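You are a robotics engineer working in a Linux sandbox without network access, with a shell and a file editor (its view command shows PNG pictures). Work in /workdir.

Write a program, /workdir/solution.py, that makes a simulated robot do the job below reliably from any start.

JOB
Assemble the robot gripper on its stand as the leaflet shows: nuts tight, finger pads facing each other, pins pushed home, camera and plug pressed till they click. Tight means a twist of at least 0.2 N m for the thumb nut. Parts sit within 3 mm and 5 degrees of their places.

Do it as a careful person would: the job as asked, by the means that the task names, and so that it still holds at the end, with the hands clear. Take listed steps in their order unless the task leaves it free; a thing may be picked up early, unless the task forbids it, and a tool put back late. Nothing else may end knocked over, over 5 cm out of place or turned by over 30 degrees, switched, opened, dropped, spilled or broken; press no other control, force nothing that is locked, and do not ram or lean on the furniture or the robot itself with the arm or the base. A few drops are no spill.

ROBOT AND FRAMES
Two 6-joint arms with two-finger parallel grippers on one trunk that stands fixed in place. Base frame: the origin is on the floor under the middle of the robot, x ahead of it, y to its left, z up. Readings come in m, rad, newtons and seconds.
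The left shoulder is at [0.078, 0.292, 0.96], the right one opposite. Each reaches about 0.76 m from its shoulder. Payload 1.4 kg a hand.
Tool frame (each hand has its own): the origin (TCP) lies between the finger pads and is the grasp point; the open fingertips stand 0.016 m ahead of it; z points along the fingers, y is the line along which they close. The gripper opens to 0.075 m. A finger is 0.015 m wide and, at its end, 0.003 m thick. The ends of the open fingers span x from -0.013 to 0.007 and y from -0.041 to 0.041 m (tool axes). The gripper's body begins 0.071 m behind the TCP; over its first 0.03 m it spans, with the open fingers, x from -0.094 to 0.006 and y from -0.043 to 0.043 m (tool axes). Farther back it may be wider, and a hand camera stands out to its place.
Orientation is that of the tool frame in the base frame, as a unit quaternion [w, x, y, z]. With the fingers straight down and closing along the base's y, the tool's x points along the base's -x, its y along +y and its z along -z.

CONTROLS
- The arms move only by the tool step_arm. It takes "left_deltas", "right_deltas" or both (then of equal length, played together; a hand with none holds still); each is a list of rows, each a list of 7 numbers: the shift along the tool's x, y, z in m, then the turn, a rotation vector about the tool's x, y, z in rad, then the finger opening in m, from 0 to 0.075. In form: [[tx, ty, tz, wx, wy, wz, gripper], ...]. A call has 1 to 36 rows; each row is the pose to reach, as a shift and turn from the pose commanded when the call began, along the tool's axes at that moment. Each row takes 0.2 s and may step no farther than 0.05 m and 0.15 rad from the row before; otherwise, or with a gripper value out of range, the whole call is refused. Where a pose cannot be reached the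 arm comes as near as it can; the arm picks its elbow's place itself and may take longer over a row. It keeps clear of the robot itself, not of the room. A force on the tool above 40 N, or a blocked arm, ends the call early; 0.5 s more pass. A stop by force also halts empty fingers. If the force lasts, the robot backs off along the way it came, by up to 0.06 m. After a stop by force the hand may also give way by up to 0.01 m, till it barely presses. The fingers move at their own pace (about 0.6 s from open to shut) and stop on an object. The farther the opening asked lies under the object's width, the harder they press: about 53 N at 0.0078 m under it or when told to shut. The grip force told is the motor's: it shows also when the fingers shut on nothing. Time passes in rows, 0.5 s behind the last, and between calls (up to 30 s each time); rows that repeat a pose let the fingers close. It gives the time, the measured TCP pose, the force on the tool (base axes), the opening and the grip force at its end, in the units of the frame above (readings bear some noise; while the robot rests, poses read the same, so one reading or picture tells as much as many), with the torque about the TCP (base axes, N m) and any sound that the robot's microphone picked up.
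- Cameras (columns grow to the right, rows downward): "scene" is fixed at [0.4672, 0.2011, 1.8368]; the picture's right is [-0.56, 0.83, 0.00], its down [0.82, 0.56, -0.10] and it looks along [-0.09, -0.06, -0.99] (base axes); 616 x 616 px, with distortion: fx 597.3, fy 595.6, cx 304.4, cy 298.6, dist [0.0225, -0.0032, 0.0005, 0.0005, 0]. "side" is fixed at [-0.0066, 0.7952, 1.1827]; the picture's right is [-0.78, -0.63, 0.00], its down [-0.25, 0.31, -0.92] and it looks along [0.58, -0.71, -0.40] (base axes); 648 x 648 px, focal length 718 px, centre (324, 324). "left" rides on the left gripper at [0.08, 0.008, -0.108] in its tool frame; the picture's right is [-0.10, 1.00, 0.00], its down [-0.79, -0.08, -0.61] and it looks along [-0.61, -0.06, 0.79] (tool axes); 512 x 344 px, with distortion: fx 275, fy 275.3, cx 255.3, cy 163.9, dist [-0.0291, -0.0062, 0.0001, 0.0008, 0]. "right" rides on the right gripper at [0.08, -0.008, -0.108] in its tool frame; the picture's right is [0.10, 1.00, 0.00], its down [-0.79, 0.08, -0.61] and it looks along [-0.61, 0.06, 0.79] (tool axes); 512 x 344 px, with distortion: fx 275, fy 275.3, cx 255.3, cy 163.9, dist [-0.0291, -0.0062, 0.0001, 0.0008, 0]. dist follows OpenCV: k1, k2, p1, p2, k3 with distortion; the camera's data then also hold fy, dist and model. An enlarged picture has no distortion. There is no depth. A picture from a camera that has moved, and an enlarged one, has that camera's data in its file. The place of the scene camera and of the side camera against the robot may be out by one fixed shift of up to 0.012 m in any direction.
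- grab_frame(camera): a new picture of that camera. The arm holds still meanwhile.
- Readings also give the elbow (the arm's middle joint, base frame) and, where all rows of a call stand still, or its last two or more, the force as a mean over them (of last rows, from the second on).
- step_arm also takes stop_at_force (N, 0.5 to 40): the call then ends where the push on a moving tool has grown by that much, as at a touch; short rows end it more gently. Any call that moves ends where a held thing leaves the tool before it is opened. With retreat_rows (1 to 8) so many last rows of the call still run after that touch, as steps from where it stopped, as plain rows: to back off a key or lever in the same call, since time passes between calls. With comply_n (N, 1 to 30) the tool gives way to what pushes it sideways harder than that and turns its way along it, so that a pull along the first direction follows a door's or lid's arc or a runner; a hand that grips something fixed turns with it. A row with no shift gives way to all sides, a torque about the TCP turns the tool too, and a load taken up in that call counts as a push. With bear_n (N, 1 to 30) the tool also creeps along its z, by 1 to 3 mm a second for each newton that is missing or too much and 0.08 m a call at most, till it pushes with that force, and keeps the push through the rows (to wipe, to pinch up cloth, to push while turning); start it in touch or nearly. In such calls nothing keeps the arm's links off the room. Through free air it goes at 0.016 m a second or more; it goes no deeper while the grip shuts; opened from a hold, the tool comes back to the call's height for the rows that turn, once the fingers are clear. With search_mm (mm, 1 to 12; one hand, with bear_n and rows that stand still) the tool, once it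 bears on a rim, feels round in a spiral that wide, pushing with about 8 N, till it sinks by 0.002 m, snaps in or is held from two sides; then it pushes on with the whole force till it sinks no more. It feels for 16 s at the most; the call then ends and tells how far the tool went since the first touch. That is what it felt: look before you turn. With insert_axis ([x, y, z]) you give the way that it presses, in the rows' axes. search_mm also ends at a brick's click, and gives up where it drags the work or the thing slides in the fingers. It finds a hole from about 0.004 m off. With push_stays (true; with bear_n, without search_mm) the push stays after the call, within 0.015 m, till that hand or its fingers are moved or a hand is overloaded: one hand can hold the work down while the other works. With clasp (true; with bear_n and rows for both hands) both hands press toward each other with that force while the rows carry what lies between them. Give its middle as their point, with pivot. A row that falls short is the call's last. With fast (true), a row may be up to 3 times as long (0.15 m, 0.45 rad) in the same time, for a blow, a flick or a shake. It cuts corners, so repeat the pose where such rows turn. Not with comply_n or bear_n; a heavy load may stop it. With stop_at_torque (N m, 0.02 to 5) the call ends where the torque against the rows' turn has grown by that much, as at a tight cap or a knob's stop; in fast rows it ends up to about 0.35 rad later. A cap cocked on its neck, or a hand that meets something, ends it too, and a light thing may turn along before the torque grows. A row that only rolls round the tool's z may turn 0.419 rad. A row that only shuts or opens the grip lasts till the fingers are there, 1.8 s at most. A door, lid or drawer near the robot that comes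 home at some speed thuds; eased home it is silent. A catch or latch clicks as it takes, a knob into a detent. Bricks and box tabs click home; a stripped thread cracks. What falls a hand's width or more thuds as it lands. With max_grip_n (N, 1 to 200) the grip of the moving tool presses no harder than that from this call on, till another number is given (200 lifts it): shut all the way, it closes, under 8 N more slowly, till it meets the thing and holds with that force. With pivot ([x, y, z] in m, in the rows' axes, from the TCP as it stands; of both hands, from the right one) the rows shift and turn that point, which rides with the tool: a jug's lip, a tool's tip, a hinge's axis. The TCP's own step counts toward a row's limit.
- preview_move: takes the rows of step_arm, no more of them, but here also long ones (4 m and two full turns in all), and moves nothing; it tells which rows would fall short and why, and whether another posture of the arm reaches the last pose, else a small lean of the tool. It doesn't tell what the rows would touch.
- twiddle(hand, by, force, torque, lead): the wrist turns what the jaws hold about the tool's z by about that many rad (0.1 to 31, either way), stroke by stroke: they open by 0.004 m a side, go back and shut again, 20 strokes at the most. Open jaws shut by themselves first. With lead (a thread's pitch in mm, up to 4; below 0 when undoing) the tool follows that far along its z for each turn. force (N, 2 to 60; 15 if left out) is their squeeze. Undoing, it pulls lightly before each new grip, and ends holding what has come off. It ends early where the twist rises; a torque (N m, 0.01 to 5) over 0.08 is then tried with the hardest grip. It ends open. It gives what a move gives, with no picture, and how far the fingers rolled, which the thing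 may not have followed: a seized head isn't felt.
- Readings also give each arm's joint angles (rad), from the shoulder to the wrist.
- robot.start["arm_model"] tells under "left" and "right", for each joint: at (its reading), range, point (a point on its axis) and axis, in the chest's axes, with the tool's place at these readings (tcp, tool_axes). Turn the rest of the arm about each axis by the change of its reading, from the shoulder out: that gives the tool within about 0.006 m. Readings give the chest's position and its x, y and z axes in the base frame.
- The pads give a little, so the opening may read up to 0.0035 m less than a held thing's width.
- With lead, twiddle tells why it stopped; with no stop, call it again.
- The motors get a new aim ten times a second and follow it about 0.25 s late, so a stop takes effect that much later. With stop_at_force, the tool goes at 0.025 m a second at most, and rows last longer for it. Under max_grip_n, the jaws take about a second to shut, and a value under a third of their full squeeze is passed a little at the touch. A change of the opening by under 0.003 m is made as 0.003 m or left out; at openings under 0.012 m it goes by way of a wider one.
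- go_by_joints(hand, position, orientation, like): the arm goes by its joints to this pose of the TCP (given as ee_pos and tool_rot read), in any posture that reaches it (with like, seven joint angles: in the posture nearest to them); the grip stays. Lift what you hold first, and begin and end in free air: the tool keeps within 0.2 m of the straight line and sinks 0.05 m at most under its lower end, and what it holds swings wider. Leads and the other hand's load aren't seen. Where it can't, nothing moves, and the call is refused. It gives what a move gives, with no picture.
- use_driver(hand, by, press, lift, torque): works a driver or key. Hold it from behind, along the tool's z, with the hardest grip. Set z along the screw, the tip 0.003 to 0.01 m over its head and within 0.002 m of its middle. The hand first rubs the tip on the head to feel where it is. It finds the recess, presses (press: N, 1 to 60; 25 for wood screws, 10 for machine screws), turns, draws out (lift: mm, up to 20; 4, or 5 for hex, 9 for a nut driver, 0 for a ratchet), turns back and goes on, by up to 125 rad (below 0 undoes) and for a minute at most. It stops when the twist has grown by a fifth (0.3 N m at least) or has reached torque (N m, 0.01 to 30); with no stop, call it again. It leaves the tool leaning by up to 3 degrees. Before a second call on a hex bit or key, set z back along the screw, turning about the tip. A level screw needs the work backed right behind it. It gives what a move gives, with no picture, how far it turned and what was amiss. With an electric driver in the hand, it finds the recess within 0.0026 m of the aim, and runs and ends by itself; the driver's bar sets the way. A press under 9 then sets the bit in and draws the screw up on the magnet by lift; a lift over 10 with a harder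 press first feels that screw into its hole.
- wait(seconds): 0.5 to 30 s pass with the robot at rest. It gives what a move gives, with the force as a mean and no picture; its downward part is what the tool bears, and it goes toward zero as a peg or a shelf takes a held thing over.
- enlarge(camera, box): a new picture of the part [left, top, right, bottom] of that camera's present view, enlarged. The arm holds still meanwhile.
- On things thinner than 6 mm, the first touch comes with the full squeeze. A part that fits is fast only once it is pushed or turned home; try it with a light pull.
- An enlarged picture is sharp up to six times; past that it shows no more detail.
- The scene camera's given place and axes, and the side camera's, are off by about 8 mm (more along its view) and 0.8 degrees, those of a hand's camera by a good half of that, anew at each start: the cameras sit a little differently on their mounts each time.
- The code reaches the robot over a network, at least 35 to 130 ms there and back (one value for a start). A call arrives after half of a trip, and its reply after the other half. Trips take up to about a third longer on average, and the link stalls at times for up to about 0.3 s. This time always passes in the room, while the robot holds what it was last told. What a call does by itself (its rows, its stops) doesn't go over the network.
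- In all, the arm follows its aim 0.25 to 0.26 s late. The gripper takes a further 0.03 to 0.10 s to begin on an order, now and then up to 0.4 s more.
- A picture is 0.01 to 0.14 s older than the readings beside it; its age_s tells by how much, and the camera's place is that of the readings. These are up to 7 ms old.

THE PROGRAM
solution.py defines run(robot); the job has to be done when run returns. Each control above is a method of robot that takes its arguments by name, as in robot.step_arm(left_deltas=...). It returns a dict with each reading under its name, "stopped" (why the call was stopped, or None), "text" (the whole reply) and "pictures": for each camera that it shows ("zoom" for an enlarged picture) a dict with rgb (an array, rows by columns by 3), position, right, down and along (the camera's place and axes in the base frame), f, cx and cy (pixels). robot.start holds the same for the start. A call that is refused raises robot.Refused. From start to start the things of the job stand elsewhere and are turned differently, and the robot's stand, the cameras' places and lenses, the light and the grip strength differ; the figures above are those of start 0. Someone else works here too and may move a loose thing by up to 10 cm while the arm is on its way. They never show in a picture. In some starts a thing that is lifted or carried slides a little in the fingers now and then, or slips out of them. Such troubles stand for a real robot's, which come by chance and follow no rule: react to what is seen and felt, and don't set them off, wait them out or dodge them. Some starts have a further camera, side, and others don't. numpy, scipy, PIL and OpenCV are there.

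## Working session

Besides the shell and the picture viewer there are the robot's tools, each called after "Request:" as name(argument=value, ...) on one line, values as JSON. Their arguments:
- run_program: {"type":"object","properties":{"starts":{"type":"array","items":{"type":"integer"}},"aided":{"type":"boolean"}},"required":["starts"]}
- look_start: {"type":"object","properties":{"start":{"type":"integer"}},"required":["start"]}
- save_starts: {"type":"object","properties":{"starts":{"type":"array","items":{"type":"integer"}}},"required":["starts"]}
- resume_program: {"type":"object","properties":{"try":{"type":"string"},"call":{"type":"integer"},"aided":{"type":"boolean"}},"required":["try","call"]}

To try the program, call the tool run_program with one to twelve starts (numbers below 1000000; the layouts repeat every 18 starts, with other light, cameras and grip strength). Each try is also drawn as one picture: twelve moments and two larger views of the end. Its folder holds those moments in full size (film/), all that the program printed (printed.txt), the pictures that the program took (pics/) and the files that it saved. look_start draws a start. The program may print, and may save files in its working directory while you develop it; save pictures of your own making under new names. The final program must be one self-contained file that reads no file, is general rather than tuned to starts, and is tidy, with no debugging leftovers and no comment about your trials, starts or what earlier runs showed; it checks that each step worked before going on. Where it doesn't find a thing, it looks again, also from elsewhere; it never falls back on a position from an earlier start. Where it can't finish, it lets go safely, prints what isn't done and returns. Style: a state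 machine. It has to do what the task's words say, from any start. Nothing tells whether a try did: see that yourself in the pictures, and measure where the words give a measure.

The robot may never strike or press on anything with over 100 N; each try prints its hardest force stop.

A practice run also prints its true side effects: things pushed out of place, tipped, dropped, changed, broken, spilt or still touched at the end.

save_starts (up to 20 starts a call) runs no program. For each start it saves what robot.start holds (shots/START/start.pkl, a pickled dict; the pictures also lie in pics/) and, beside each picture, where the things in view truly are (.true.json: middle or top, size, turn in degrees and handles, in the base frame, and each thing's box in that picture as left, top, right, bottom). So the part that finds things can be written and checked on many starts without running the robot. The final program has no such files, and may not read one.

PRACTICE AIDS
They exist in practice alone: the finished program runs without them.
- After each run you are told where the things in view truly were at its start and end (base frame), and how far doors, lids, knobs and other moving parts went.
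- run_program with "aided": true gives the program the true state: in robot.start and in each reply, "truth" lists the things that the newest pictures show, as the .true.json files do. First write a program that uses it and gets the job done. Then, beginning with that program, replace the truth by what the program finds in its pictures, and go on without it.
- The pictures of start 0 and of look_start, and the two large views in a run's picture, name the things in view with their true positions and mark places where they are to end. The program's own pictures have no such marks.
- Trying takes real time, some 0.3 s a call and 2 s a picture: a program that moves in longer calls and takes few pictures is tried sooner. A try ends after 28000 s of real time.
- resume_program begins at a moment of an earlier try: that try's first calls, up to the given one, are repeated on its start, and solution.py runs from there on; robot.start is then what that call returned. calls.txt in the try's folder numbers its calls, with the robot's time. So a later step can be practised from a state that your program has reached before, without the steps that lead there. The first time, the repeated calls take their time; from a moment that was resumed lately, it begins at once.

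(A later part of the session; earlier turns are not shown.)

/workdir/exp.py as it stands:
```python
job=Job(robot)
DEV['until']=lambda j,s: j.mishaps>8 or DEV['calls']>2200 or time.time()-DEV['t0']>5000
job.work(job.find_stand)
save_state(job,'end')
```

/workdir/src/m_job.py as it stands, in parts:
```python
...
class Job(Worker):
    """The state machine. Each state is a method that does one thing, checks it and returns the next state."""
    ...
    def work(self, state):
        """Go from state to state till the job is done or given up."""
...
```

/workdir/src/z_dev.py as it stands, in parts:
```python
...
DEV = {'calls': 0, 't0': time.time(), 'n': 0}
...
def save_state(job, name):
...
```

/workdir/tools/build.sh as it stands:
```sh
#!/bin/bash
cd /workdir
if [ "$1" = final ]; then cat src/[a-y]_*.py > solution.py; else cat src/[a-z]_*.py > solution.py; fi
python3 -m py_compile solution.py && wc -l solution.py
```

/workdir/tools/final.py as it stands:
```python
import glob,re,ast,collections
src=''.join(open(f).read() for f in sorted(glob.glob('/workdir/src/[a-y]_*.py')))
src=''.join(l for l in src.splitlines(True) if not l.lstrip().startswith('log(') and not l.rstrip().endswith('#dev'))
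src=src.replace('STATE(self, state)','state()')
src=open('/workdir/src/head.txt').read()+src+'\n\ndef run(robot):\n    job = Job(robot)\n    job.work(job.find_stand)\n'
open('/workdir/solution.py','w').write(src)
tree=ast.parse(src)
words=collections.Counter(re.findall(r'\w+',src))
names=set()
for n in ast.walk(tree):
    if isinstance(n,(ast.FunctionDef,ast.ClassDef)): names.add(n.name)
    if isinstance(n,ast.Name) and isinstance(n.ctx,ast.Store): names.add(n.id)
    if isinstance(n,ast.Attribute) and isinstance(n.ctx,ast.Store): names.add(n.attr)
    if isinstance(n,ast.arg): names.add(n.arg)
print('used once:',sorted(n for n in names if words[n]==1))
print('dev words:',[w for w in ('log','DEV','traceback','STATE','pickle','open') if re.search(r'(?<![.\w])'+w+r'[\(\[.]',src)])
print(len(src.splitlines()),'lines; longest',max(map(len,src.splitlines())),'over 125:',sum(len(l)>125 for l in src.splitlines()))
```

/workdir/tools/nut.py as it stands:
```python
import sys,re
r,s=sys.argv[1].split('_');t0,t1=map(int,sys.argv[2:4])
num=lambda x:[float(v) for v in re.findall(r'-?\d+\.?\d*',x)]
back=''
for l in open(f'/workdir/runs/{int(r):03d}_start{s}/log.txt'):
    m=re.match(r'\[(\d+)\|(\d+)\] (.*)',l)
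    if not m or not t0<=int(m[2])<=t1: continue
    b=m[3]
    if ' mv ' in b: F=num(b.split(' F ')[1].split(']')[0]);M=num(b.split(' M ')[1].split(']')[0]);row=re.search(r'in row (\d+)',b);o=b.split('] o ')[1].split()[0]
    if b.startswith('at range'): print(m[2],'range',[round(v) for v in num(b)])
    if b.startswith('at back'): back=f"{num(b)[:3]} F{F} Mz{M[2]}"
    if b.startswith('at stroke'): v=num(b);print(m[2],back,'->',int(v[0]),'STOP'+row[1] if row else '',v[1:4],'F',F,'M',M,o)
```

View /workdir/v/a.png

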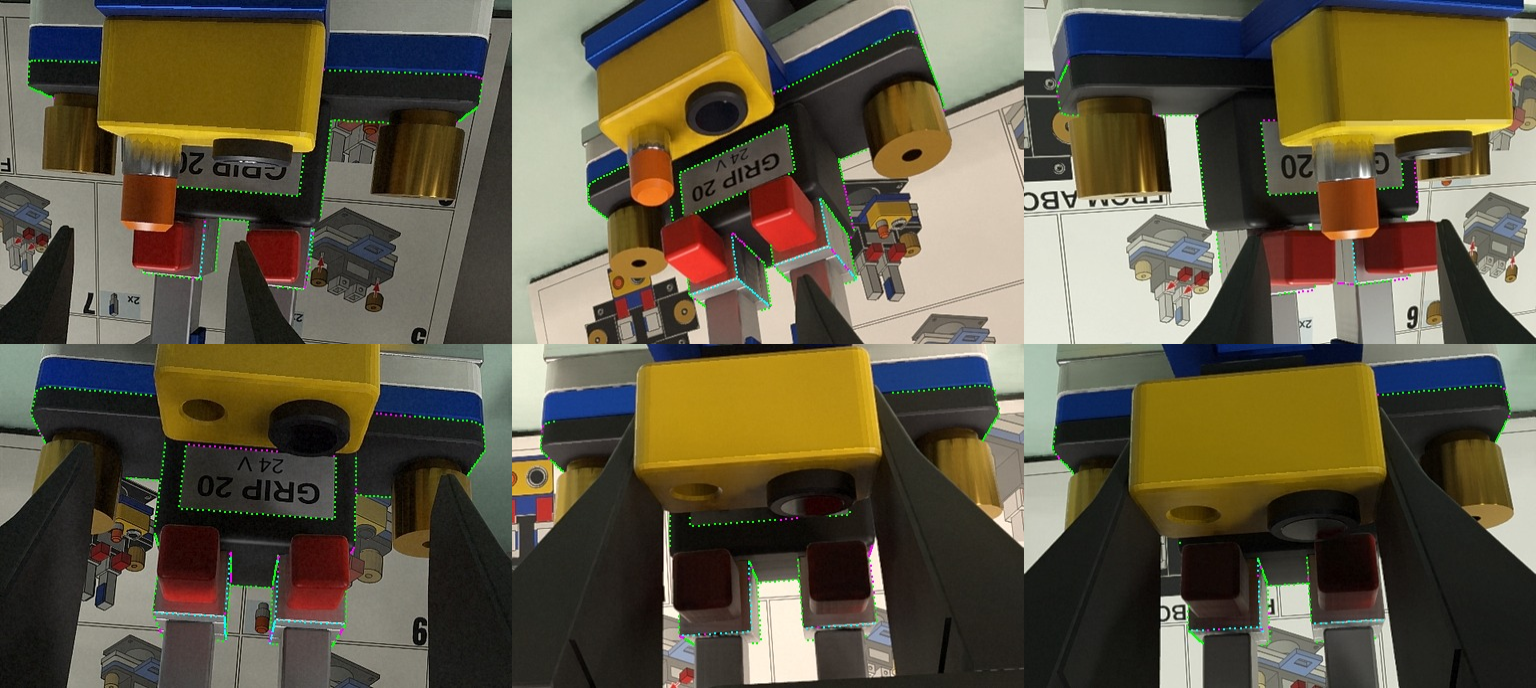

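```bash
cd /workdir; export OMP_NUM_THREADS=1; cp -r src src_043; python3 tools/nut.py 2>&1 | tail -5 | cut -c1-200; python3 tools/final.py; wc -l solution.py; head -30 solution.py; tail -25 solution.py; grep -n "open(\|log(\|DEV\|pickle\|truth" solution.py
```

```text
Traceback (most recent call last):
  File "/workdir/tools/nut.py", line 2, in <module>
    r,s=sys.argv[1].split('_');t0,t1=map(int,sys.argv[2:4])
        ~~~~~~~~^^^
IndexError: list index out of range
used once: ['run']
dev words: []
2831 lines; longest 125 over 125: 0
2831 solution.py
"""Assemble the robot gripper on its stand, in the leaflet's order.

The parts are found by fitting their shapes to the pictures. One Kalman filter keeps track of them together with the
errors of the arms and cameras. A planner picks the hand and the grasp for each part, and sets the part down on the
way where no one grasp suits both its place on the bench and its seat. `Job`, at the end, is the state machine:

    find_stand -> survey -> choose -> take -> carry -> bring -> enter -> press or screw -> release -> check -> choose

Its other states search for parts, set them down, regrip them and recover from mishaps; `finish` is the last.
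"""
import contextlib
import functools
import math

import cv2
import numpy as np
from scipy import ndimage
from scipy.spatial import ConvexHull
from scipy.spatial.transform import Rotation

MM = 0.001
DEG = math.pi / 180
EX, EY, EZ = np.eye(3)


# ---------------------------------------------------------------- poses (4 x 4 matrices)

def unit(v):
    v = np.asarray(v, float)
    return v / (np.linalg.norm(v) + 1e-12)
            height = apply(hand.held.T, hand.held.shape.cloud)[:, 2].min() - BENCH
            hand.go(shifted(-EZ * height, hand.tool.T), step=0.005, push=0, stop_at_force=8)
            self.let_go(hand, 0.04)
        if hand:
            self.park(hand)
        return None

    def work(self, state):
        """Go from state to state till the job is done or given up."""
        while state and self.mishaps < 40:
            try:
                state = state()
            except Exception as mishap:
                print(f"Mishap in {state.__name__}: {mishap}")
                self.mishaps += 1
                state = self.recover if self.mishaps < 30 else self.finish
        for step in self.steps[1:]:
            if not step.done or not step.home:
                how = "in its seat, but not surely home" if step.done else "not fitted"
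                print(f"Not done: the {step.kind.name} is {how}.")


def run(robot):
    job = Job(robot)
    job.work(job.find_stand)
359:    logs = np.log(rgb + 6)
431:            logs = np.log(small + 15)
807:    DEVIATION = np.concatenate([np.array([0.5, 1.8, 1.8, 3, 3, 3]) * DEG, [0.015] * 6, [0.05, 0.05, 0.05, 0.15, 0.001]])
811:        super().__init__(belief, parent, pose(), np.diag(self.DEVIATION ** 2))
813:        self.errors = np.zeros(len(self.DEVIATION))
```

Request:
run_program(starts=[126,127,130,133,138,139,140,142,152,141,135,137])

```text
start 126: the program ran to its end; ended at 1157 s after 1091 calls; force stops 0; side effects: none; picture: runs/044_start126/film.png
truly, at the start (base frame, m): spacer plate middle [0.4, 0.417, 0.726], turned -7.0 degrees; camera bracket middle [0.389, -0.04, 0.725], turned 3.0 degrees; gripper body middle [0.431, 0.262, 0.753], turned -99.0 degrees; padded finger middle [0.411, 0.126, 0.754], turned 141.0 degrees; lock pin middle [0.564, -0.01, 0.727], turned -71.0 degrees; padded finger middle [0.692, 0.403, 0.754], turned 162.0 degrees; lock pin middle [0.562, -0.069, 0.727], turned -103.0 degrees; thumb nut middle [0.362, 0.255, 0.733], turned -11.0 degrees; thumb nut middle [0.557, -0.13, 0.733], turned 170.0 degrees; wrist camera middle [0.551, 0.172, 0.736], turned -168.0 degrees; link plug middle [0.507, -0.204, 0.727], turned 125.0 degrees; stem middle [0.38, -0.335, 0.744], turned -90.0 degrees; pop shield middle [0.5, -0.309, 0.812], turned -90.0 degrees; cast foot middle [0.459, -0.44, 0.735], turned -90.0 degrees; shock cradle middle [0.39, -0.255, 0.74], turned -90.0 degrees; microphone body middle [0.385, -0.645, 0.755], turned -90.0 degrees
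truly, at the end (base frame, m): spacer plate middle [0.485, 0.11, 0.768], turned -90.0 degrees; camera bracket middle [0.458, 0.11, 0.779], turned -90.0 degrees; gripper body middle [0.485, 0.11, 0.817], turned -90.0 degrees; padded finger middle [0.485, 0.125, 0.864], turned -90.0 degrees; lock pin middle [0.473, 0.093, 0.84], turned -90.0 degrees; padded finger middle [0.485, 0.094, 0.864], turned 90.0 degrees; lock pin middle [0.473, 0.127, 0.84], turned -90.0 degrees; thumb nut middle [0.485, 0.167, 0.805], turned -39.0 degrees; thumb nut middle [0.485, 0.053, 0.805], turned -127.0 degrees; wrist camera middle [0.429, 0.11, 0.795], turned -90.0 degrees; link plug middle [0.429, 0.095, 0.818], turned 170.0 degrees; stem middle [0.38, -0.335, 0.744], turned -90.0 degrees; shock cradle middle [0.39, -0.255, 0.74], turned -90.0 degrees; pop shield middle [0.5, -0.309, 0.812], turned -90.0 degrees; cast foot middle [0.459, -0.44, 0.735], turned -90.0 degrees; microphone body middle [0.385, -0.645, 0.755], turned -90.0 degrees
The spacer plate is in its seat.
The camera bracket is in its seat.
The gripper body is in its seat.
The thumb nut is in its seat.
The thumb nut is in its seat.
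The padded finger is in its seat.
The padded finger is in its seat.
The lock pin is in its seat.
The lock pin is in its seat.
The wrist camera is in its seat.
The link plug is in its seat.

start 127: the program ran to its end; ended at 1267 s after 1314 calls; force stops 0; side effects: none; picture: runs/044_start127/film.png
truly, at the start (base frame, m): spacer plate middle [0.349, 0.205, 0.726], turned -87.0 degrees; camera bracket middle [0.384, -0.134, 0.725], turned -98.0 degrees; gripper body middle [0.456, 0.187, 0.753], turned -95.0 degrees; padded finger middle [0.585, 0.045, 0.754], turned 5.0 degrees; lock pin middle [0.487, -0.128, 0.727], turned -64.0 degrees; padded finger middle [0.359, 0.312, 0.754], turned -7.0 degrees; lock pin middle [0.504, -0.192, 0.727], turned -84.0 degrees; thumb nut middle [0.571, -0.007, 0.733], turned 68.0 degrees; thumb nut middle [0.354, -0.297, 0.733], turned 174.0 degrees; wrist camera middle [0.536, 0.078, 0.738], turned -70.0 degrees; link plug middle [0.575, -0.324, 0.727], turned 130.0 degrees; shock cradle middle [0.39, -0.355, 0.74], turned -90.0 degrees; pop shield middle [0.5, -0.409, 0.812], turned -90.0 degrees; battery middle [0.5, -0.343, 0.749], turned -90.0 degrees; stem middle [0.38, -0.435, 0.744], turned -90.0 degrees; leaflet middle [0.669, 0.01, 0.867], turned -90.0 degrees
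truly, at the end (base frame, m): spacer plate middle [0.485, 0.01, 0.768], turned -90.0 degrees; camera bracket middle [0.458, 0.01, 0.779], turned -90.0 degrees; gripper body middle [0.485, 0.01, 0.817], turned -90.0 degrees; padded finger middle [0.486, -0.006, 0.864], turned 90.0 degrees; lock pin middle [0.474, 0.027, 0.84], turned -90.0 degrees; padded finger middle [0.486, 0.025, 0.864], turned -90.0 degrees; lock pin middle [0.474, -0.007, 0.84], turned -90.0 degrees; thumb nut middle [0.485, -0.047, 0.805], turned 63.0 degrees; thumb nut middle [0.485, 0.067, 0.805], turned 146.0 degrees; wrist camera middle [0.429, 0.01, 0.795], turned -90.0 degrees; link plug middle [0.429, -0.005, 0.818], turned 147.0 degrees; stem middle [0.38, -0.435, 0.744], turned -90.0 degrees; shock cradle middle [0.39, -0.355, 0.74], turned -90.0 degrees; water bottle middle [0.48, 0.6, 0.95], turned -90.0 degrees; pop shield middle [0.5, -0.409, 0.812], turned -90.0 degrees; cast foot middle [0.458, -0.54, 0.735], turned -90.0 degrees
The spacer plate is in its seat.
The camera bracket is in its seat.
The gripper body is in its seat.
The thumb nut is in its seat.
The thumb nut is in its seat.
The padded finger is in its seat.
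The padded finger is in its seat.
The lock pin is in its seat.
The lock pin is in its seat.
The wrist camera is in its seat.
The link plug is in its seat.

start 130: the program ran to its end; ended at 1487 s after 1595 calls; force stops 0; side effects: none; picture: runs/044_start130/film.png
truly, at the start (base frame, m): spacer plate middle [0.36, 0.291, 0.726], turned -82.0 degrees; camera bracket middle [0.396, -0.036, 0.725], turned 177.0 degrees; gripper body middle [0.45, 0.307, 0.753], turned -88.0 degrees; padded finger middle [0.566, 0.274, 0.754], turned -41.0 degrees; lock pin middle [0.533, -0.021, 0.727], turned -105.0 degrees; padded finger middle [0.5, 0.321, 0.754], turned 83.0 degrees; lock pin middle [0.532, -0.077, 0.727], turned -96.0 degrees; thumb nut middle [0.474, 0.417, 0.733], turned 119.0 degrees; thumb nut middle [0.386, 0.12, 0.733], turned -118.0 degrees; wrist camera middle [0.536, 0.169, 0.736], turned 127.0 degrees; link plug middle [0.546, 0.025, 0.727], turned 1.0 degrees; water bottle middle [0.48, 0.7, 0.95], turned -90.0 degrees; bottle cap middle [0.48, 0.7, 1.048], turned -90.0 degrees; shock cradle middle [0.39, -0.255, 0.74], turned -90.0 degrees; pop shield middle [0.5, -0.309, 0.812], turned -90.0 degrees; battery middle [0.5, -0.243, 0.749], turned -90.0 degrees
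truly, at the end (base frame, m): spacer plate middle [0.485, 0.11, 0.768], turned -90.0 degrees; camera bracket middle [0.458, 0.11, 0.779], turned -90.0 degrees; gripper body middle [0.485, 0.11, 0.817], turned 90.0 degrees; padded finger middle [0.485, 0.094, 0.864], turned 91.0 degrees; lock pin middle [0.474, 0.093, 0.84], turned -90.0 degrees; padded finger middle [0.485, 0.125, 0.864], turned -90.0 degrees; lock pin middle [0.474, 0.127, 0.84], turned -90.0 degrees; thumb nut middle [0.485, 0.167, 0.805], turned -35.0 degrees; thumb nut middle [0.485, 0.053, 0.805], turned -111.0 degrees; wrist camera middle [0.429, 0.11, 0.795], turned -90.0 degrees; link plug middle [0.429, 0.095, 0.818], turned 177.0 degrees; stem middle [0.38, -0.335, 0.744], turned -90.0 degrees; shock cradle middle [0.39, -0.255, 0.74], turned -90.0 degrees; pop shield middle [0.5, -0.309, 0.812], turned -90.0 degrees; cast foot middle [0.458, -0.44, 0.735], turned -90.0 degrees; microphone body middle [0.385, -0.645, 0.755], turned -90.0 degrees
The spacer plate is in its seat.
The camera bracket is in its seat.
The gripper body is in its seat.
The thumb nut is in its seat.
The thumb nut is in its seat.
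The padded finger is in its seat.
The padded finger is in its seat.
The lock pin is in its seat.
Mishap in bring: the lock pin has shifted in the jaws
The lock pin is in its seat.
The wrist camera is in its seat.
The link plug is in its seat.

start 133: the program ran to its end; ended at 1208 s after 1111 calls; force stops 0; side effects: none; picture: runs/044_start133/film.png
truly, at the start (base frame, m): spacer plate middle [0.416, 0.179, 0.726], turned -89.0 degrees; camera bracket middle [0.448, -0.153, 0.725], turned -92.0 degrees; gripper body middle [0.509, 0.214, 0.753], turned -81.0 degrees; padded finger middle [0.527, 0.376, 0.754], turned -29.0 degrees; lock pin middle [0.447, -0.009, 0.727], turned -112.0 degrees; padded finger middle [0.503, -0.044, 0.754], turned 31.0 degrees; lock pin middle [0.543, -0.108, 0.727], turned -75.0 degrees; thumb nut middle [0.471, 0.109, 0.733], turned 163.0 degrees; thumb nut middle [0.616, -0.003, 0.733], turned -75.0 degrees; wrist camera middle [0.599, 0.079, 0.736], turned 67.0 degrees; link plug middle [0.384, -0.013, 0.727], turned -36.0 degrees; stem middle [0.43, -0.385, 0.744], turned -90.0 degrees; shock cradle middle [0.44, -0.305, 0.74], turned -90.0 degrees; pop shield middle [0.55, -0.359, 0.812], turned -90.0 degrees; cast foot middle [0.508, -0.49, 0.735], turned -90.0 degrees; microphone body middle [0.435, -0.695, 0.755], turned -90.0 degrees
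truly, at the end (base frame, m): spacer plate middle [0.535, 0.06, 0.768], turned -90.0 degrees; camera bracket middle [0.508, 0.06, 0.779], turned -90.0 degrees; gripper body middle [0.535, 0.06, 0.817], turned -90.0 degrees; padded finger middle [0.535, 0.075, 0.864], turned -90.0 degrees; lock pin middle [0.524, 0.043, 0.84], turned -90.0 degrees; padded finger middle [0.536, 0.044, 0.864], turned 90.0 degrees; lock pin middle [0.524, 0.077, 0.84], turned -90.0 degrees; thumb nut middle [0.535, 0.117, 0.805], turned 101.0 degrees; thumb nut middle [0.535, 0.003, 0.805], turned -103.0 degrees; wrist camera middle [0.479, 0.06, 0.795], turned -90.0 degrees; link plug middle [0.479, 0.045, 0.818], turned 173.0 degrees; stem middle [0.43, -0.385, 0.744], turned -90.0 degrees; shock cradle middle [0.44, -0.305, 0.74], turned -90.0 degrees; pop shield middle [0.55, -0.359, 0.812], turned -90.0 degrees
The spacer plate is in its seat.
The camera bracket is in its seat.
The gripper body is in its seat.
The thumb nut is in its seat.
The thumb nut is in its seat.
The padded finger is in its seat.
The padded finger is in its seat.
The lock pin is in its seat.
The lock pin is in its seat.
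The wrist camera is in its seat.
The link plug is in its seat.

start 138: the program ran to its end; ended at 1450 s after 1504 calls; force stops 0; side effects: none; picture: runs/044_start138/film.png
truly, at the start (base frame, m): spacer plate middle [0.377, 0.261, 0.726], turned 89.0 degrees; camera bracket middle [0.45, -0.072, 0.725], turned 109.0 degrees; gripper body middle [0.478, 0.272, 0.753], turned -94.0 degrees; padded finger middle [0.403, 0.374, 0.754], turned -3.0 degrees; lock pin middle [0.605, -0.061, 0.727], turned -92.0 degrees; padded finger middle [0.449, 0.386, 0.754], turned 7.0 degrees; lock pin middle [0.565, -0.11, 0.727], turned -99.0 degrees; thumb nut middle [0.612, 0.135, 0.733], turned -45.0 degrees; thumb nut middle [0.441, 0.132, 0.733], turned -107.0 degrees; wrist camera middle [0.579, 0.375, 0.736], turned -6.0 degrees; link plug middle [0.403, -0.206, 0.727], turned 145.0 degrees; shock cradle middle [0.44, -0.305, 0.74], turned -90.0 degrees; battery middle [0.55, -0.293, 0.749], turned -90.0 degrees; pop shield middle [0.55, -0.359, 0.812], turned -90.0 degrees; stem middle [0.43, -0.385, 0.744], turned -90.0 degrees; leaflet middle [0.719, 0.078, 0.867], turned -88.0 degrees
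truly, at the end (base frame, m): spacer plate middle [0.535, 0.059, 0.768], turned -90.0 degrees; camera bracket middle [0.508, 0.06, 0.779], turned -90.0 degrees; gripper body middle [0.535, 0.06, 0.817], turned 90.0 degrees; padded finger middle [0.536, 0.075, 0.864], turned -90.0 degrees; lock pin middle [0.524, 0.077, 0.84], turned -90.0 degrees; padded finger middle [0.536, 0.044, 0.864], turned 90.0 degrees; lock pin middle [0.524, 0.043, 0.84], turned -90.0 degrees; thumb nut middle [0.535, 0.117, 0.805], turned -81.0 degrees; thumb nut middle [0.535, 0.003, 0.805], turned -96.0 degrees; wrist camera middle [0.479, 0.06, 0.795], turned -90.0 degrees; link plug middle [0.479, 0.045, 0.818], turned -147.0 degrees; stem middle [0.43, -0.385, 0.744], turned -90.0 degrees; shock cradle middle [0.44, -0.305, 0.74], turned -90.0 degrees; pop shield middle [0.55, -0.359, 0.812], turned -90.0 degrees
Mishap in bring: the spacer plate has left the hand
The spacer plate is in its seat.
The camera bracket is in its seat.
The gripper body is in its seat.
The thumb nut is in its seat.
Mishap in screw: the thumb nut has left the hand
Mishap in screw: the thumb nut has left the hand
The thumb nut is in its seat.
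The padded finger is in its seat.
The padded finger is in its seat.
The lock pin is in its seat.
The lock pin is in its seat.
The wrist camera is in its seat.
The link plug is in its seat.

start 139: the program ran to its end; ended at 1460 s after 1400 calls; force stops 0; side effects: none; picture: runs/044_start139/film.png
truly, at the start (base frame, m): spacer plate middle [0.383, 0.278, 0.726], turned -88.0 degrees; camera bracket middle [0.392, -0.09, 0.725], turned 86.0 degrees; gripper body middle [0.46, 0.207, 0.753], turned -96.0 degrees; padded finger middle [0.36, 0.16, 0.754], turned -52.0 degrees; lock pin middle [0.499, -0.067, 0.727], turned -103.0 degrees; padded finger middle [0.627, 0.311, 0.754], turned -64.0 degrees; lock pin middle [0.504, -0.15, 0.727], turned -58.0 degrees; thumb nut middle [0.35, 0.379, 0.733], turned 96.0 degrees; thumb nut middle [0.56, 0.071, 0.733], turned -77.0 degrees; wrist camera middle [0.565, 0.384, 0.736], turned -126.0 degrees; link plug middle [0.382, 0.08, 0.727], turned 21.0 degrees; shock cradle middle [0.39, -0.305, 0.74], turned -90.0 degrees; battery middle [0.5, -0.293, 0.749], turned -90.0 degrees; pop shield middle [0.5, -0.359, 0.812], turned -90.0 degrees; leaflet middle [0.659, 0.059, 0.867], turned -89.0 degrees; stem middle [0.38, -0.385, 0.744], turned -90.0 degrees
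truly, at the end (base frame, m): spacer plate middle [0.485, 0.06, 0.768], turned 90.0 degrees; camera bracket middle [0.458, 0.06, 0.779], turned -90.0 degrees; gripper body middle [0.485, 0.06, 0.817], turned -90.0 degrees; padded finger middle [0.485, 0.075, 0.864], turned -90.0 degrees; lock pin middle [0.474, 0.077, 0.84], turned -90.0 degrees; padded finger middle [0.485, 0.044, 0.864], turned 90.0 degrees; lock pin middle [0.474, 0.043, 0.84], turned -90.0 degrees; thumb nut middle [0.485, 0.117, 0.805], turned -118.0 degrees; thumb nut middle [0.485, 0.003, 0.805], turned 19.0 degrees; wrist camera middle [0.429, 0.06, 0.795], turned -90.0 degrees; link plug middle [0.429, 0.045, 0.818], turned 176.0 degrees; stem middle [0.38, -0.385, 0.744], turned -90.0 degrees; shock cradle middle [0.39, -0.305, 0.74], turned -90.0 degrees; bottle cap middle [0.48, 0.65, 1.048], turned -90.0 degrees; pop shield middle [0.5, -0.359, 0.812], turned -90.0 degrees; water bottle middle [0.48, 0.65, 0.95], turned -90.0 degrees
The spacer plate is in its seat.
The camera bracket is in its seat.
The gripper body is in its seat.
Mishap in bring: the thumb nut has left the hand
The thumb nut is in its seat.
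The thumb nut is in its seat.
The padded finger is in its seat.
The padded finger is in its seat.
The lock pin is in its seat.
The lock pin is in its seat.
The wrist camera is in its seat.
The link plug is in its seat.

start 140: the program ran to its end; ended at 1489 s after 1548 calls; force stops 0; side effects: none; picture: runs/044_start140/film.png
truly, at the start (base frame, m): spacer plate middle [0.374, 0.242, 0.726], turned -89.0 degrees; camera bracket middle [0.387, -0.097, 0.725], turned 161.0 degrees; gripper body middle [0.447, 0.232, 0.753], turned 91.0 degrees; padded finger middle [0.407, 0.118, 0.754], turned 42.0 degrees; lock pin middle [0.534, -0.064, 0.727], turned -121.0 degrees; padded finger middle [0.441, 0.354, 0.754], turned 36.0 degrees; lock pin middle [0.534, -0.118, 0.727], turned -76.0 degrees; thumb nut middle [0.395, 0.01, 0.733], turned -94.0 degrees; thumb nut middle [0.554, 0.142, 0.733], turned 38.0 degrees; wrist camera middle [0.626, 0.317, 0.736], turned 10.0 degrees; link plug middle [0.557, -0.206, 0.727], turned -133.0 degrees; stem middle [0.38, -0.385, 0.744], turned -90.0 degrees; pop shield middle [0.5, -0.359, 0.812], turned -90.0 degrees; shock cradle middle [0.39, -0.305, 0.74], turned -90.0 degrees; cast foot middle [0.459, -0.49, 0.735], turned -90.0 degrees; water bottle middle [0.48, 0.65, 0.95], turned -90.0 degrees
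truly, at the end (base frame, m): spacer plate middle [0.485, 0.06, 0.768], turned -90.0 degrees; camera bracket middle [0.458, 0.06, 0.779], turned -90.0 degrees; gripper body middle [0.485, 0.06, 0.817], turned 90.0 degrees; padded finger middle [0.486, 0.045, 0.864], turned 90.0 degrees; lock pin middle [0.474, 0.043, 0.84], turned -90.0 degrees; padded finger middle [0.485, 0.076, 0.864], turned -90.0 degrees; lock pin middle [0.474, 0.077, 0.84], turned -90.0 degrees; thumb nut middle [0.485, 0.003, 0.805], turned -81.0 degrees; thumb nut middle [0.485, 0.117, 0.805], turned -38.0 degrees; wrist camera middle [0.429, 0.06, 0.795], turned -90.0 degrees; link plug middle [0.429, 0.045, 0.818], turned 114.0 degrees; stem middle [0.38, -0.385, 0.744], turned -90.0 degrees; shock cradle middle [0.39, -0.305, 0.74], turned -90.0 degrees; pop shield middle [0.5, -0.359, 0.812], turned -90.0 degrees; cast foot middle [0.459, -0.49, 0.735], turned -90.0 degrees
The spacer plate is in its seat.
The camera bracket is in its seat.
The gripper body is in its seat.
The thumb nut is in its seat.
The thumb nut is in its seat.
The padded finger is in its seat.
The padded finger is in its seat.
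The lock pin is in its seat.
The lock pin is in its seat.
The wrist camera is in its seat.
The link plug is in its seat.

start 142: the program ran to its end; ended at 440 s after 776 calls; force stops 0; side effects: none; picture: runs/044_start142/film.png
truly, at the start (base frame, m): spacer plate middle [0.417, 0.162, 0.726], turned -85.0 degrees; camera bracket middle [0.46, -0.239, 0.725], turned -101.0 degrees; gripper body middle [0.503, 0.18, 0.753], turned -100.0 degrees; padded finger middle [0.55, 0.045, 0.754], turned 149.0 degrees; lock pin middle [0.555, -0.127, 0.727], turned -96.0 degrees; padded finger middle [0.555, 0.282, 0.754], turned -23.0 degrees; lock pin middle [0.576, -0.221, 0.727], turned -96.0 degrees; thumb nut middle [0.382, -0.046, 0.733], turned 111.0 degrees; thumb nut middle [0.421, -0.112, 0.733], turned -126.0 degrees; wrist camera middle [0.443, 0.029, 0.736], turned 5.0 degrees; link plug middle [0.665, -0.298, 0.727], turned 51.0 degrees; water bottle middle [0.53, 0.55, 0.95], turned -90.0 degrees; shock cradle middle [0.44, -0.405, 0.74], turned -90.0 degrees; headphones middle [0.58, 0.57, 1.259], turned -110.0 degrees; calculator middle [0.53, 0.75, 0.858], turned -100.0 degrees; battery middle [0.55, -0.393, 0.749], turned -90.0 degrees
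truly, at the end (base frame, m): spacer plate middle [0.535, -0.04, 0.768], turned -90.0 degrees; camera bracket middle [0.508, -0.04, 0.779], turned -90.0 degrees; gripper body middle [0.532, 0.171, 0.745], turned -97.0 degrees; padded finger middle [0.363, 0.049, 0.754], turned -150.0 degrees; lock pin middle [0.555, -0.127, 0.727], turned -96.0 degrees; padded finger middle [0.555, 0.282, 0.754], turned -23.0 degrees; lock pin middle [0.576, -0.221, 0.727], turned -96.0 degrees; thumb nut middle [0.382, -0.046, 0.733], turned 111.0 degrees; thumb nut middle [0.421, -0.112, 0.733], turned -126.0 degrees; wrist camera middle [0.396, -0.087, 0.74], turned -148.0 degrees; link plug middle [0.665, -0.298, 0.727], turned 51.0 degrees; shock cradle middle [0.44, -0.405, 0.74], turned -90.0 degrees; stem middle [0.43, -0.485, 0.744], turned -90.0 degrees; water bottle middle [0.53, 0.55, 0.95], turned -90.0 degrees
The spacer plate is in its seat.
The camera bracket is in its seat.
Mishap in bring: the gripper body has left the hand
Not done: the gripper body is not fitted.
Not done: the thumb nut is not fitted.
Not done: the thumb nut is not fitted.
Not done: the padded finger is not fitted.
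Not done: the padded finger is not fitted.
Not done: the lock pin is not fitted.
Not done: the lock pin is not fitted.
Not done: the wrist camera is not fitted.
Not done: the link plug is not fitted.

start 152: the program ran to its end; ended at 1226 s after 1210 calls; force stops 0; side effects: none; picture: runs/044_start152/film.png
truly, at the start (base frame, m): spacer plate middle [0.362, 0.294, 0.726], turned 92.0 degrees; camera bracket middle [0.383, -0.097, 0.725], turned -95.0 degrees; gripper body middle [0.634, 0.39, 0.753], turned 14.0 degrees; padded finger middle [0.461, 0.309, 0.754], turned 50.0 degrees; lock pin middle [0.561, -0.031, 0.727], turned -109.0 degrees; padded finger middle [0.559, 0.081, 0.754], turned -107.0 degrees; lock pin middle [0.49, -0.049, 0.727], turned -95.0 degrees; thumb nut middle [0.381, 0.024, 0.733], turned 177.0 degrees; thumb nut middle [0.454, 0.227, 0.733], turned 86.0 degrees; wrist camera middle [0.558, 0.165, 0.736], turned -156.0 degrees; link plug middle [0.54, -0.187, 0.727], turned -83.0 degrees; stem middle [0.38, -0.335, 0.744], turned -90.0 degrees; pop shield middle [0.5, -0.309, 0.812], turned -90.0 degrees; shock cradle middle [0.39, -0.255, 0.74], turned -90.0 degrees; cast foot middle [0.458, -0.44, 0.735], turned -90.0 degrees; microphone body middle [0.385, -0.645, 0.755], turned -90.0 degrees
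truly, at the end (base frame, m): spacer plate middle [0.485, 0.11, 0.768], turned 90.0 degrees; camera bracket middle [0.458, 0.11, 0.779], turned -90.0 degrees; gripper body middle [0.485, 0.11, 0.817], turned -90.0 degrees; padded finger middle [0.485, 0.126, 0.864], turned -90.0 degrees; lock pin middle [0.474, 0.093, 0.84], turned -90.0 degrees; padded finger middle [0.486, 0.094, 0.864], turned 90.0 degrees; lock pin middle [0.474, 0.127, 0.84], turned -90.0 degrees; thumb nut middle [0.485, 0.167, 0.805], turned -8.0 degrees; thumb nut middle [0.485, 0.053, 0.805], turned -132.0 degrees; wrist camera middle [0.429, 0.11, 0.795], turned -90.0 degrees; link plug middle [0.429, 0.094, 0.818], turned -109.0 degrees; stem middle [0.38, -0.335, 0.744], turned -90.0 degrees; shock cradle middle [0.39, -0.255, 0.74], turned -90.0 degrees; pop shield middle [0.5, -0.309, 0.812], turned -90.0 degrees; cast foot middle [0.458, -0.44, 0.735], turned -90.0 degrees; microphone body middle [0.385, -0.645, 0.755], turned -90.0 degrees
The spacer plate is in its seat.
The camera bracket is in its seat.
The gripper body is in its seat.
The thumb nut is in its seat.
The thumb nut is in its seat.
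The padded finger is in its seat.
The padded finger is in its seat.
The lock pin is in its seat.
The lock pin is in its seat.
The wrist camera is in its seat.
The link plug is in its seat.

start 141: the program ran to its end; ended at 1502 s after 1436 calls; force stops 0; side effects: none; picture: runs/044_start141/film.png
truly, at the start (base frame, m): spacer plate middle [0.405, 0.116, 0.726], turned -174.0 degrees; camera bracket middle [0.394, -0.278, 0.725], turned -112.0 degrees; gripper body middle [0.471, 0.242, 0.753], turned 71.0 degrees; padded finger middle [0.398, 0.26, 0.754], turned -16.0 degrees; lock pin middle [0.423, -0.16, 0.727], turned -95.0 degrees; padded finger middle [0.579, 0.06, 0.754], turned -37.0 degrees; lock pin middle [0.536, -0.155, 0.727], turned -122.0 degrees; thumb nut middle [0.564, -0.092, 0.733], turned 50.0 degrees; thumb nut middle [0.375, -0.101, 0.733], turned 129.0 degrees; wrist camera middle [0.619, 0.257, 0.736], turned -167.0 degrees; link plug middle [0.338, -0.029, 0.727], turned 28.0 degrees; shock cradle middle [0.39, -0.405, 0.74], turned -90.0 degrees; leaflet middle [0.671, -0.031, 0.867], turned -89.0 degrees; pop shield middle [0.5, -0.459, 0.812], turned -90.0 degrees; battery middle [0.5, -0.393, 0.749], turned -90.0 degrees; stem middle [0.38, -0.485, 0.744], turned -90.0 degrees
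truly, at the end (base frame, m): spacer plate middle [0.485, -0.04, 0.768], turned -90.0 degrees; camera bracket middle [0.458, -0.04, 0.779], turned -90.0 degrees; gripper body middle [0.485, -0.04, 0.817], turned -90.0 degrees; padded finger middle [0.485, -0.056, 0.864], turned 90.0 degrees; lock pin middle [0.473, -0.023, 0.84], turned -90.0 degrees; padded finger middle [0.485, -0.025, 0.864], turned -90.0 degrees; lock pin middle [0.474, -0.057, 0.84], turned -90.0 degrees; thumb nut middle [0.485, 0.017, 0.805], turned -150.0 degrees; thumb nut middle [0.485, -0.097, 0.805], turned -146.0 degrees; wrist camera middle [0.429, -0.04, 0.795], turned -90.0 degrees; link plug middle [0.429, -0.055, 0.818], turned -167.0 degrees; bottle cap middle [0.48, 0.55, 1.048], turned -90.0 degrees; shock cradle middle [0.39, -0.405, 0.74], turned -90.0 degrees; water bottle middle [0.48, 0.55, 0.95], turned -90.0 degrees; stem middle [0.38, -0.485, 0.744], turned -90.0 degrees; pop shield middle [0.5, -0.459, 0.812], turned -90.0 degrees
The spacer plate is in its seat.
The camera bracket is in its seat.
The gripper body is in its seat.
The thumb nut is in its seat.
The thumb nut is in its seat.
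The padded finger is in its seat.
The padded finger is in its seat.
The lock pin is in its seat.
The lock pin is in its seat.
The wrist camera is in its seat.
The link plug is in its seat.

start 135: the program ran to its end; ended at 1411 s after 1272 calls; force stops 0; side effects: none; picture: runs/044_start135/film.png
truly, at the start (base frame, m): spacer plate middle [0.56, 0.106, 0.726], turned -131.0 degrees; camera bracket middle [0.303, -0.209, 0.725], turned 47.0 degrees; gripper body middle [0.612, 0.041, 0.753], turned -134.0 degrees; padded finger middle [0.448, -0.028, 0.754], turned 76.0 degrees; lock pin middle [0.432, -0.256, 0.727], turned -155.0 degrees; padded finger middle [0.517, -0.153, 0.76], turned 45.0 degrees; lock pin middle [0.409, -0.171, 0.727], turned -150.0 degrees; thumb nut middle [0.402, -0.053, 0.733], turned -106.0 degrees; thumb nut middle [0.559, -0.076, 0.733], turned 96.0 degrees; wrist camera middle [0.721, 0.109, 0.736], turned 55.0 degrees; link plug middle [0.465, -0.226, 0.727], turned -70.0 degrees; shock cradle middle [0.166, -0.315, 0.74], turned -135.0 degrees; pop shield middle [0.206, -0.431, 0.812], turned -135.0 degrees; battery middle [0.252, -0.384, 0.749], turned -135.0 degrees; leaflet middle [0.614, -0.254, 0.867], turned -137.0 degrees; stem middle [0.103, -0.364, 0.744], turned -135.0 degrees
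truly, at the end (base frame, m): spacer plate middle [0.491, -0.124, 0.768], turned 45.0 degrees; camera bracket middle [0.472, -0.105, 0.779], turned -135.0 degrees; gripper body middle [0.492, -0.124, 0.817], turned -135.0 degrees; padded finger middle [0.502, -0.113, 0.864], turned -135.0 degrees; lock pin middle [0.496, -0.104, 0.84], turned -135.0 degrees; padded finger middle [0.481, -0.135, 0.864], turned 45.0 degrees; lock pin middle [0.472, -0.128, 0.84], turned -135.0 degrees; thumb nut middle [0.451, -0.164, 0.805], turned -60.0 degrees; thumb nut middle [0.532, -0.083, 0.805], turned -150.0 degrees; wrist camera middle [0.452, -0.084, 0.795], turned -135.0 degrees; link plug middle [0.441, -0.095, 0.818], turned -140.0 degrees; pop shield middle [0.206, -0.431, 0.812], turned -135.0 degrees; stem middle [0.103, -0.364, 0.744], turned -135.0 degrees; battery middle [0.252, -0.384, 0.749], turned -135.0 degrees; shock cradle middle [0.166, -0.315, 0.74], turned -135.0 degrees; leaflet middle [0.232, -0.642, 0.867], turned -135.0 degrees
The spacer plate is in its seat.
The camera bracket is in its seat.
The gripper body is in its seat.
The thumb nut is in its seat.
The thumb nut is in its seat.
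The padded finger is in its seat.
The padded finger is in its seat.
The lock pin is in its seat.
The lock pin is in its seat.
The wrist camera is in its seat.
The link plug is in its seat.

start 137: the program ran to its end; ended at 1734 s after 1745 calls; force stops 0; side effects: none; picture: runs/044_start137/film.png
truly, at the start (base frame, m): spacer plate middle [0.398, 0.362, 0.726], turned -87.0 degrees; camera bracket middle [0.438, -0.014, 0.725], turned 7.0 degrees; gripper body middle [0.486, 0.35, 0.753], turned -90.0 degrees; padded finger middle [0.624, 0.2, 0.754], turned 80.0 degrees; lock pin middle [0.555, 0.03, 0.727], turned -99.0 degrees; padded finger middle [0.401, 0.111, 0.754], turned -45.0 degrees; lock pin middle [0.61, -0.016, 0.727], turned -76.0 degrees; thumb nut middle [0.555, 0.247, 0.733], turned 2.0 degrees; thumb nut middle [0.511, -0.107, 0.733], turned 125.0 degrees; wrist camera middle [0.662, 0.446, 0.736], turned 49.0 degrees; link plug middle [0.596, -0.112, 0.727], turned 32.0 degrees; shock cradle middle [0.44, -0.205, 0.74], turned -90.0 degrees; stem middle [0.43, -0.285, 0.744], turned -90.0 degrees; pop shield middle [0.55, -0.259, 0.812], turned -90.0 degrees; water bottle middle [0.53, 0.75, 0.95], turned -90.0 degrees; battery middle [0.55, -0.193, 0.749], turned -90.0 degrees
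truly, at the end (base frame, m): spacer plate middle [0.535, 0.16, 0.768], turned -90.0 degrees; camera bracket middle [0.508, 0.16, 0.779], turned -90.0 degrees; gripper body middle [0.535, 0.16, 0.817], turned -90.0 degrees; padded finger middle [0.535, 0.144, 0.864], turned 90.0 degrees; lock pin middle [0.524, 0.143, 0.84], turned -90.0 degrees; padded finger middle [0.535, 0.176, 0.864], turned -90.0 degrees; lock pin middle [0.523, 0.177, 0.84], turned -90.0 degrees; thumb nut middle [0.535, 0.217, 0.805], turned -20.0 degrees; thumb nut middle [0.535, 0.103, 0.805], turned -148.0 degrees; wrist camera middle [0.479, 0.16, 0.795], turned -90.0 degrees; link plug middle [0.479, 0.145, 0.818], turned 131.0 degrees; stem middle [0.43, -0.285, 0.744], turned -90.0 degrees; microphone body middle [0.435, -0.595, 0.755], turned -90.0 degrees
The spacer plate is in its seat.
The camera bracket is in its seat.
The gripper body is in its seat.
The thumb nut is in its seat.
The thumb nut is in its seat.
The padded finger is in its seat.
The padded finger is in its seat.
The lock pin is in its seat.
The lock pin is in its seat.
The wrist camera is in its seat.
The link plug is in its seat.
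Not done: the lock pin is in its seat, but not surely home.
```

View /workdir/runs/044_start142/film.png

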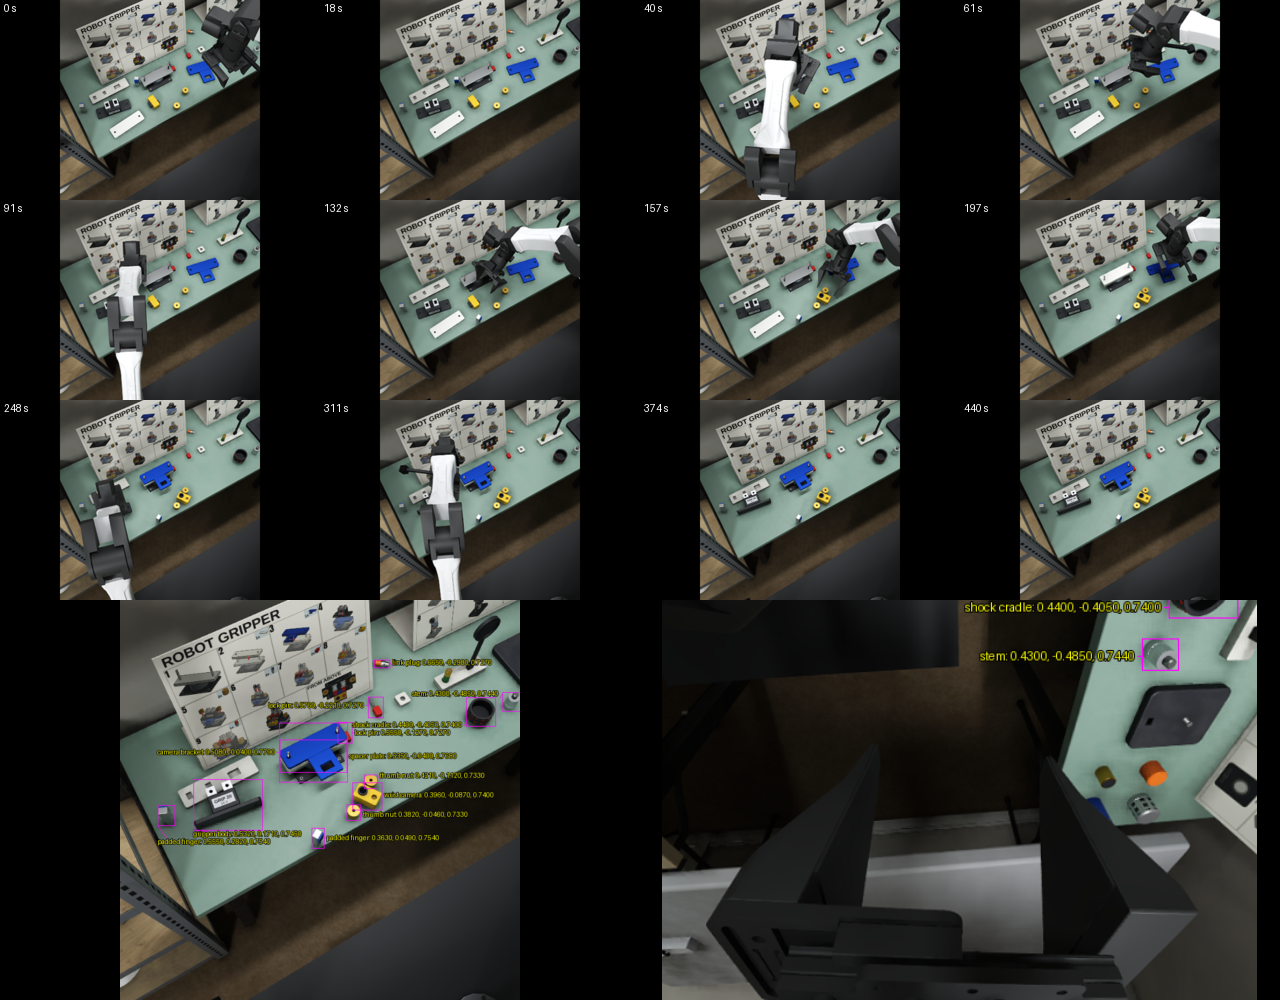

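```bash
cd /workdir; cp solution.py solution_044.py; ls runs/044_start142/pics | wc -l; ls runs/044_start142/pics | grep png | tail -5; sed -n 1,200p src/e_parts.py | sed -n 60,130p
```

```text
1306
808_zoom.png
809_zoom.png
810_zoom.png
811_zoom.png
812_zoom.png
    return shape.mark((26, 16), (0, -56, 10), BLUE)


def body_shape():
    shape = Shape(1.5).box((140, 44, 7.7), (0, 0, 3.85), BLACK, 6.2, 0.6)
    shape.hole(7.4, (-57, 0, 7.7), BLACK).hole(7.4, (57, 0, 7.7), BLACK)
    shape.box((57.6, 44, 42), (0, 0, 25), BLACK, fillet=3.8, ends=(0, 1))
    shape.patch((44.6, 20.7), (0, -22.1, 26.6), WHITE, FRONT).patch((44.6, 20.7), (0, 22.1, 26.6), WHITE, FRONT.T)
    for x in (-17, 17):
        shape.box((20.1, 29.9, 20), (x, 0, 56), METAL, fillet=0.3, creases=(0, 0.4, 0.3))
        shape.mark((10.4, 14.6), (x, 0, 66), METAL)
        shape.hole(4.8, (x, -15, 57.1), METAL, R=FRONT).hole(4.8, (x, 15, 57.1), METAL, R=FRONT.T)
    return shape


def nut_shape():
    shape = Shape().rod(20, 0, 5, BRASS, ends=(0.5, 0), creases=(0.6, 0, 0)).hole(8, (0, 0, 0), BRASS, R=FRONT @ FRONT)
    return shape.rod(25.8, 5, 26, BRASS, ends=(0.5, 1), creases=(0.6, 0.6, 0)).hole(6.6, (0, 0, 26), BRASS)


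def finger_shape():
    shape = Shape().box((9.8, 14, 20), (0, 0, 10), METAL, fillet=0.6, ends=(1, 0), creases=(0.2, 0, 0.2))
    shape.hole(5.8, (0, -7, 10), METAL, R=FRONT).hole(5.8, (0, 7, 10), METAL, R=FRONT.T)
    shape.box((13.8, 18.1, 48.4), (0, 0, 44.2), METAL, fillet=1.2, creases=(0.1, 0.5, 0.2))
    return shape.box((4, 16.3, 27), (7.9, 0, 53.5), BLUE, fillet=0.8)


def pin_shape():
    return Shape().box((15, 15, 22), (0, 0, 41), RED, fillet=2.5).rod(5, 0, 30, METAL, fillet=0.8, ends=(1, 0))


def camera_shape():
    shape = Shape().box((24.2, 14.2, 9), (0, 0, -4.5), BLACK, fillet=1.0, ends=(1, 0))
    shape.box((52.1, 32.1, 26), (0, 0, 13), YELLOW, 4, 1.2).hole(12.2, (15, 0, 26), YELLOW)
    return shape.rod(20, 26, 30.8, BLACK, at=(-11, 0), fillet=0.6)


def plug_shape():
    shape = Shape().rod(9.9, 0, 8.5, METAL, fillet=0.8, ends=(1, 0)).rod(14.8, 8.5, 19.4, METAL, fillet=0.3)
    return shape.rod(14.2, 19.4, 32.9, ORANGE, fillet=3.2, ends=(0, 1))


def tray_shape():
    shape = Shape(1.5).box((170, 44, 12), (0, 0, 6), WHITE, 4, 0.6, **PLATE).mark((26, 16), (36, 0, 12), WHITE)
    return shape.mark((11.5, 15.5), (-66, 0, 12), WHITE).mark((11.5, 15.5), (-22, 0, 12), WHITE)


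def holder_shape():
    return Shape().box((28, 28, 10), (0, 0, 5), WHITE, 4, **PLATE).hole(10.7, (0, 0, 10), WHITE)


STAND = Kind("stand", stand_shape(), METAL, 1, 2, [EZ])
TRAY = Kind("tray", tray_shape(), WHITE, 1, 1, [EZ])
HOLDER = Kind("holder", holder_shape(), WHITE, 1, 4, [EZ])
SPACER = Kind("spacer plate", spacer_shape(), WHITE, 1, 2, [EZ], [EY], [(EY, 44, (x, 0, 6), x / 40) for x in (0, 25, 47)])
BRACKET = Kind("camera bracket", bracket_shape(), BLUE, 1, 1, [EZ], [],
               [(EY, 44, (x, 0, 5), abs(x) / 15 - 2.6) for x in (-47, -40, 40, 47)]
               + [(EX, 52, (0, y, 5), 0.5) for y in (-38, -45)])
BODY = Kind("gripper body", body_shape(), BLACK, 1, 2, [EZ], [EY],
            [(EY, 44, (0, 0, 34), 0), (EX, 58, (0, 0, 34), 0.2)])
NUT = Kind("thumb nut", nut_shape(), BRASS, 2, 0, [EZ], [-EZ, EY], [(EX, 26, (0, 0, 16), 0)], [EZ, EY])
FINGER = Kind("padded finger", finger_shape(), BLUE, 2, 1, [EZ, EY, -EY, EX], [-EZ, -EX],
              [(EY, 18, (0, 0, 56), 0), (EX, 17, (1.5, 0, 57), 0.2)], [EZ, EY, -EY])
PIN = Kind("lock pin", pin_shape(), RED, 2, 4, [EY], [-EZ], [(EX, 15, (0, 0, 43), 0), (EZ, 52, (0, 0, 26), 3)])
CAMERA = Kind("wrist camera", camera_shape(), YELLOW, 1, 1, [EY, -EY], [EZ, EX, -EX],
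              [(EX, 52, (0, 0, 13), 0), (EY, 32, (0, 0, 14), 0), (EZ, 40, (-7, 0, 11), 3)], [EY, -EY, EZ])
PLUG = Kind("link plug", plug_shape(), ORANGE, 1, 0, [EY], [EZ, -EZ],
            [(EX, 14.5, (0, 0, 22), 0), (EZ, 33, (0, 0, 16.5), 4)], [EY, EZ])
COLLAR = Shape().rod(20, 30.9, 31, METAL, ends=(0, 1), creases=(0, 1, 0))
OVER = turned(EX * math.pi, EZ * 15.5 * MM)
LOOKALIKES = [[BRACKET], [BODY], [TRAY, SPACER], [CAMERA], [PIN], [HOLDER, NUT], [PLUG], [FINGER]]
```

```bash
cd /workdir; cat > exp.py <<'E'
job=Job(robot)
DEV['until']=lambda j,s: j.mishaps>8 or j.steps[3].done or DEV['calls']>1300
job.work(job.find_stand)
save_state(job,'end')
E
tools/build.sh
```

```text
2947 solution.py
```

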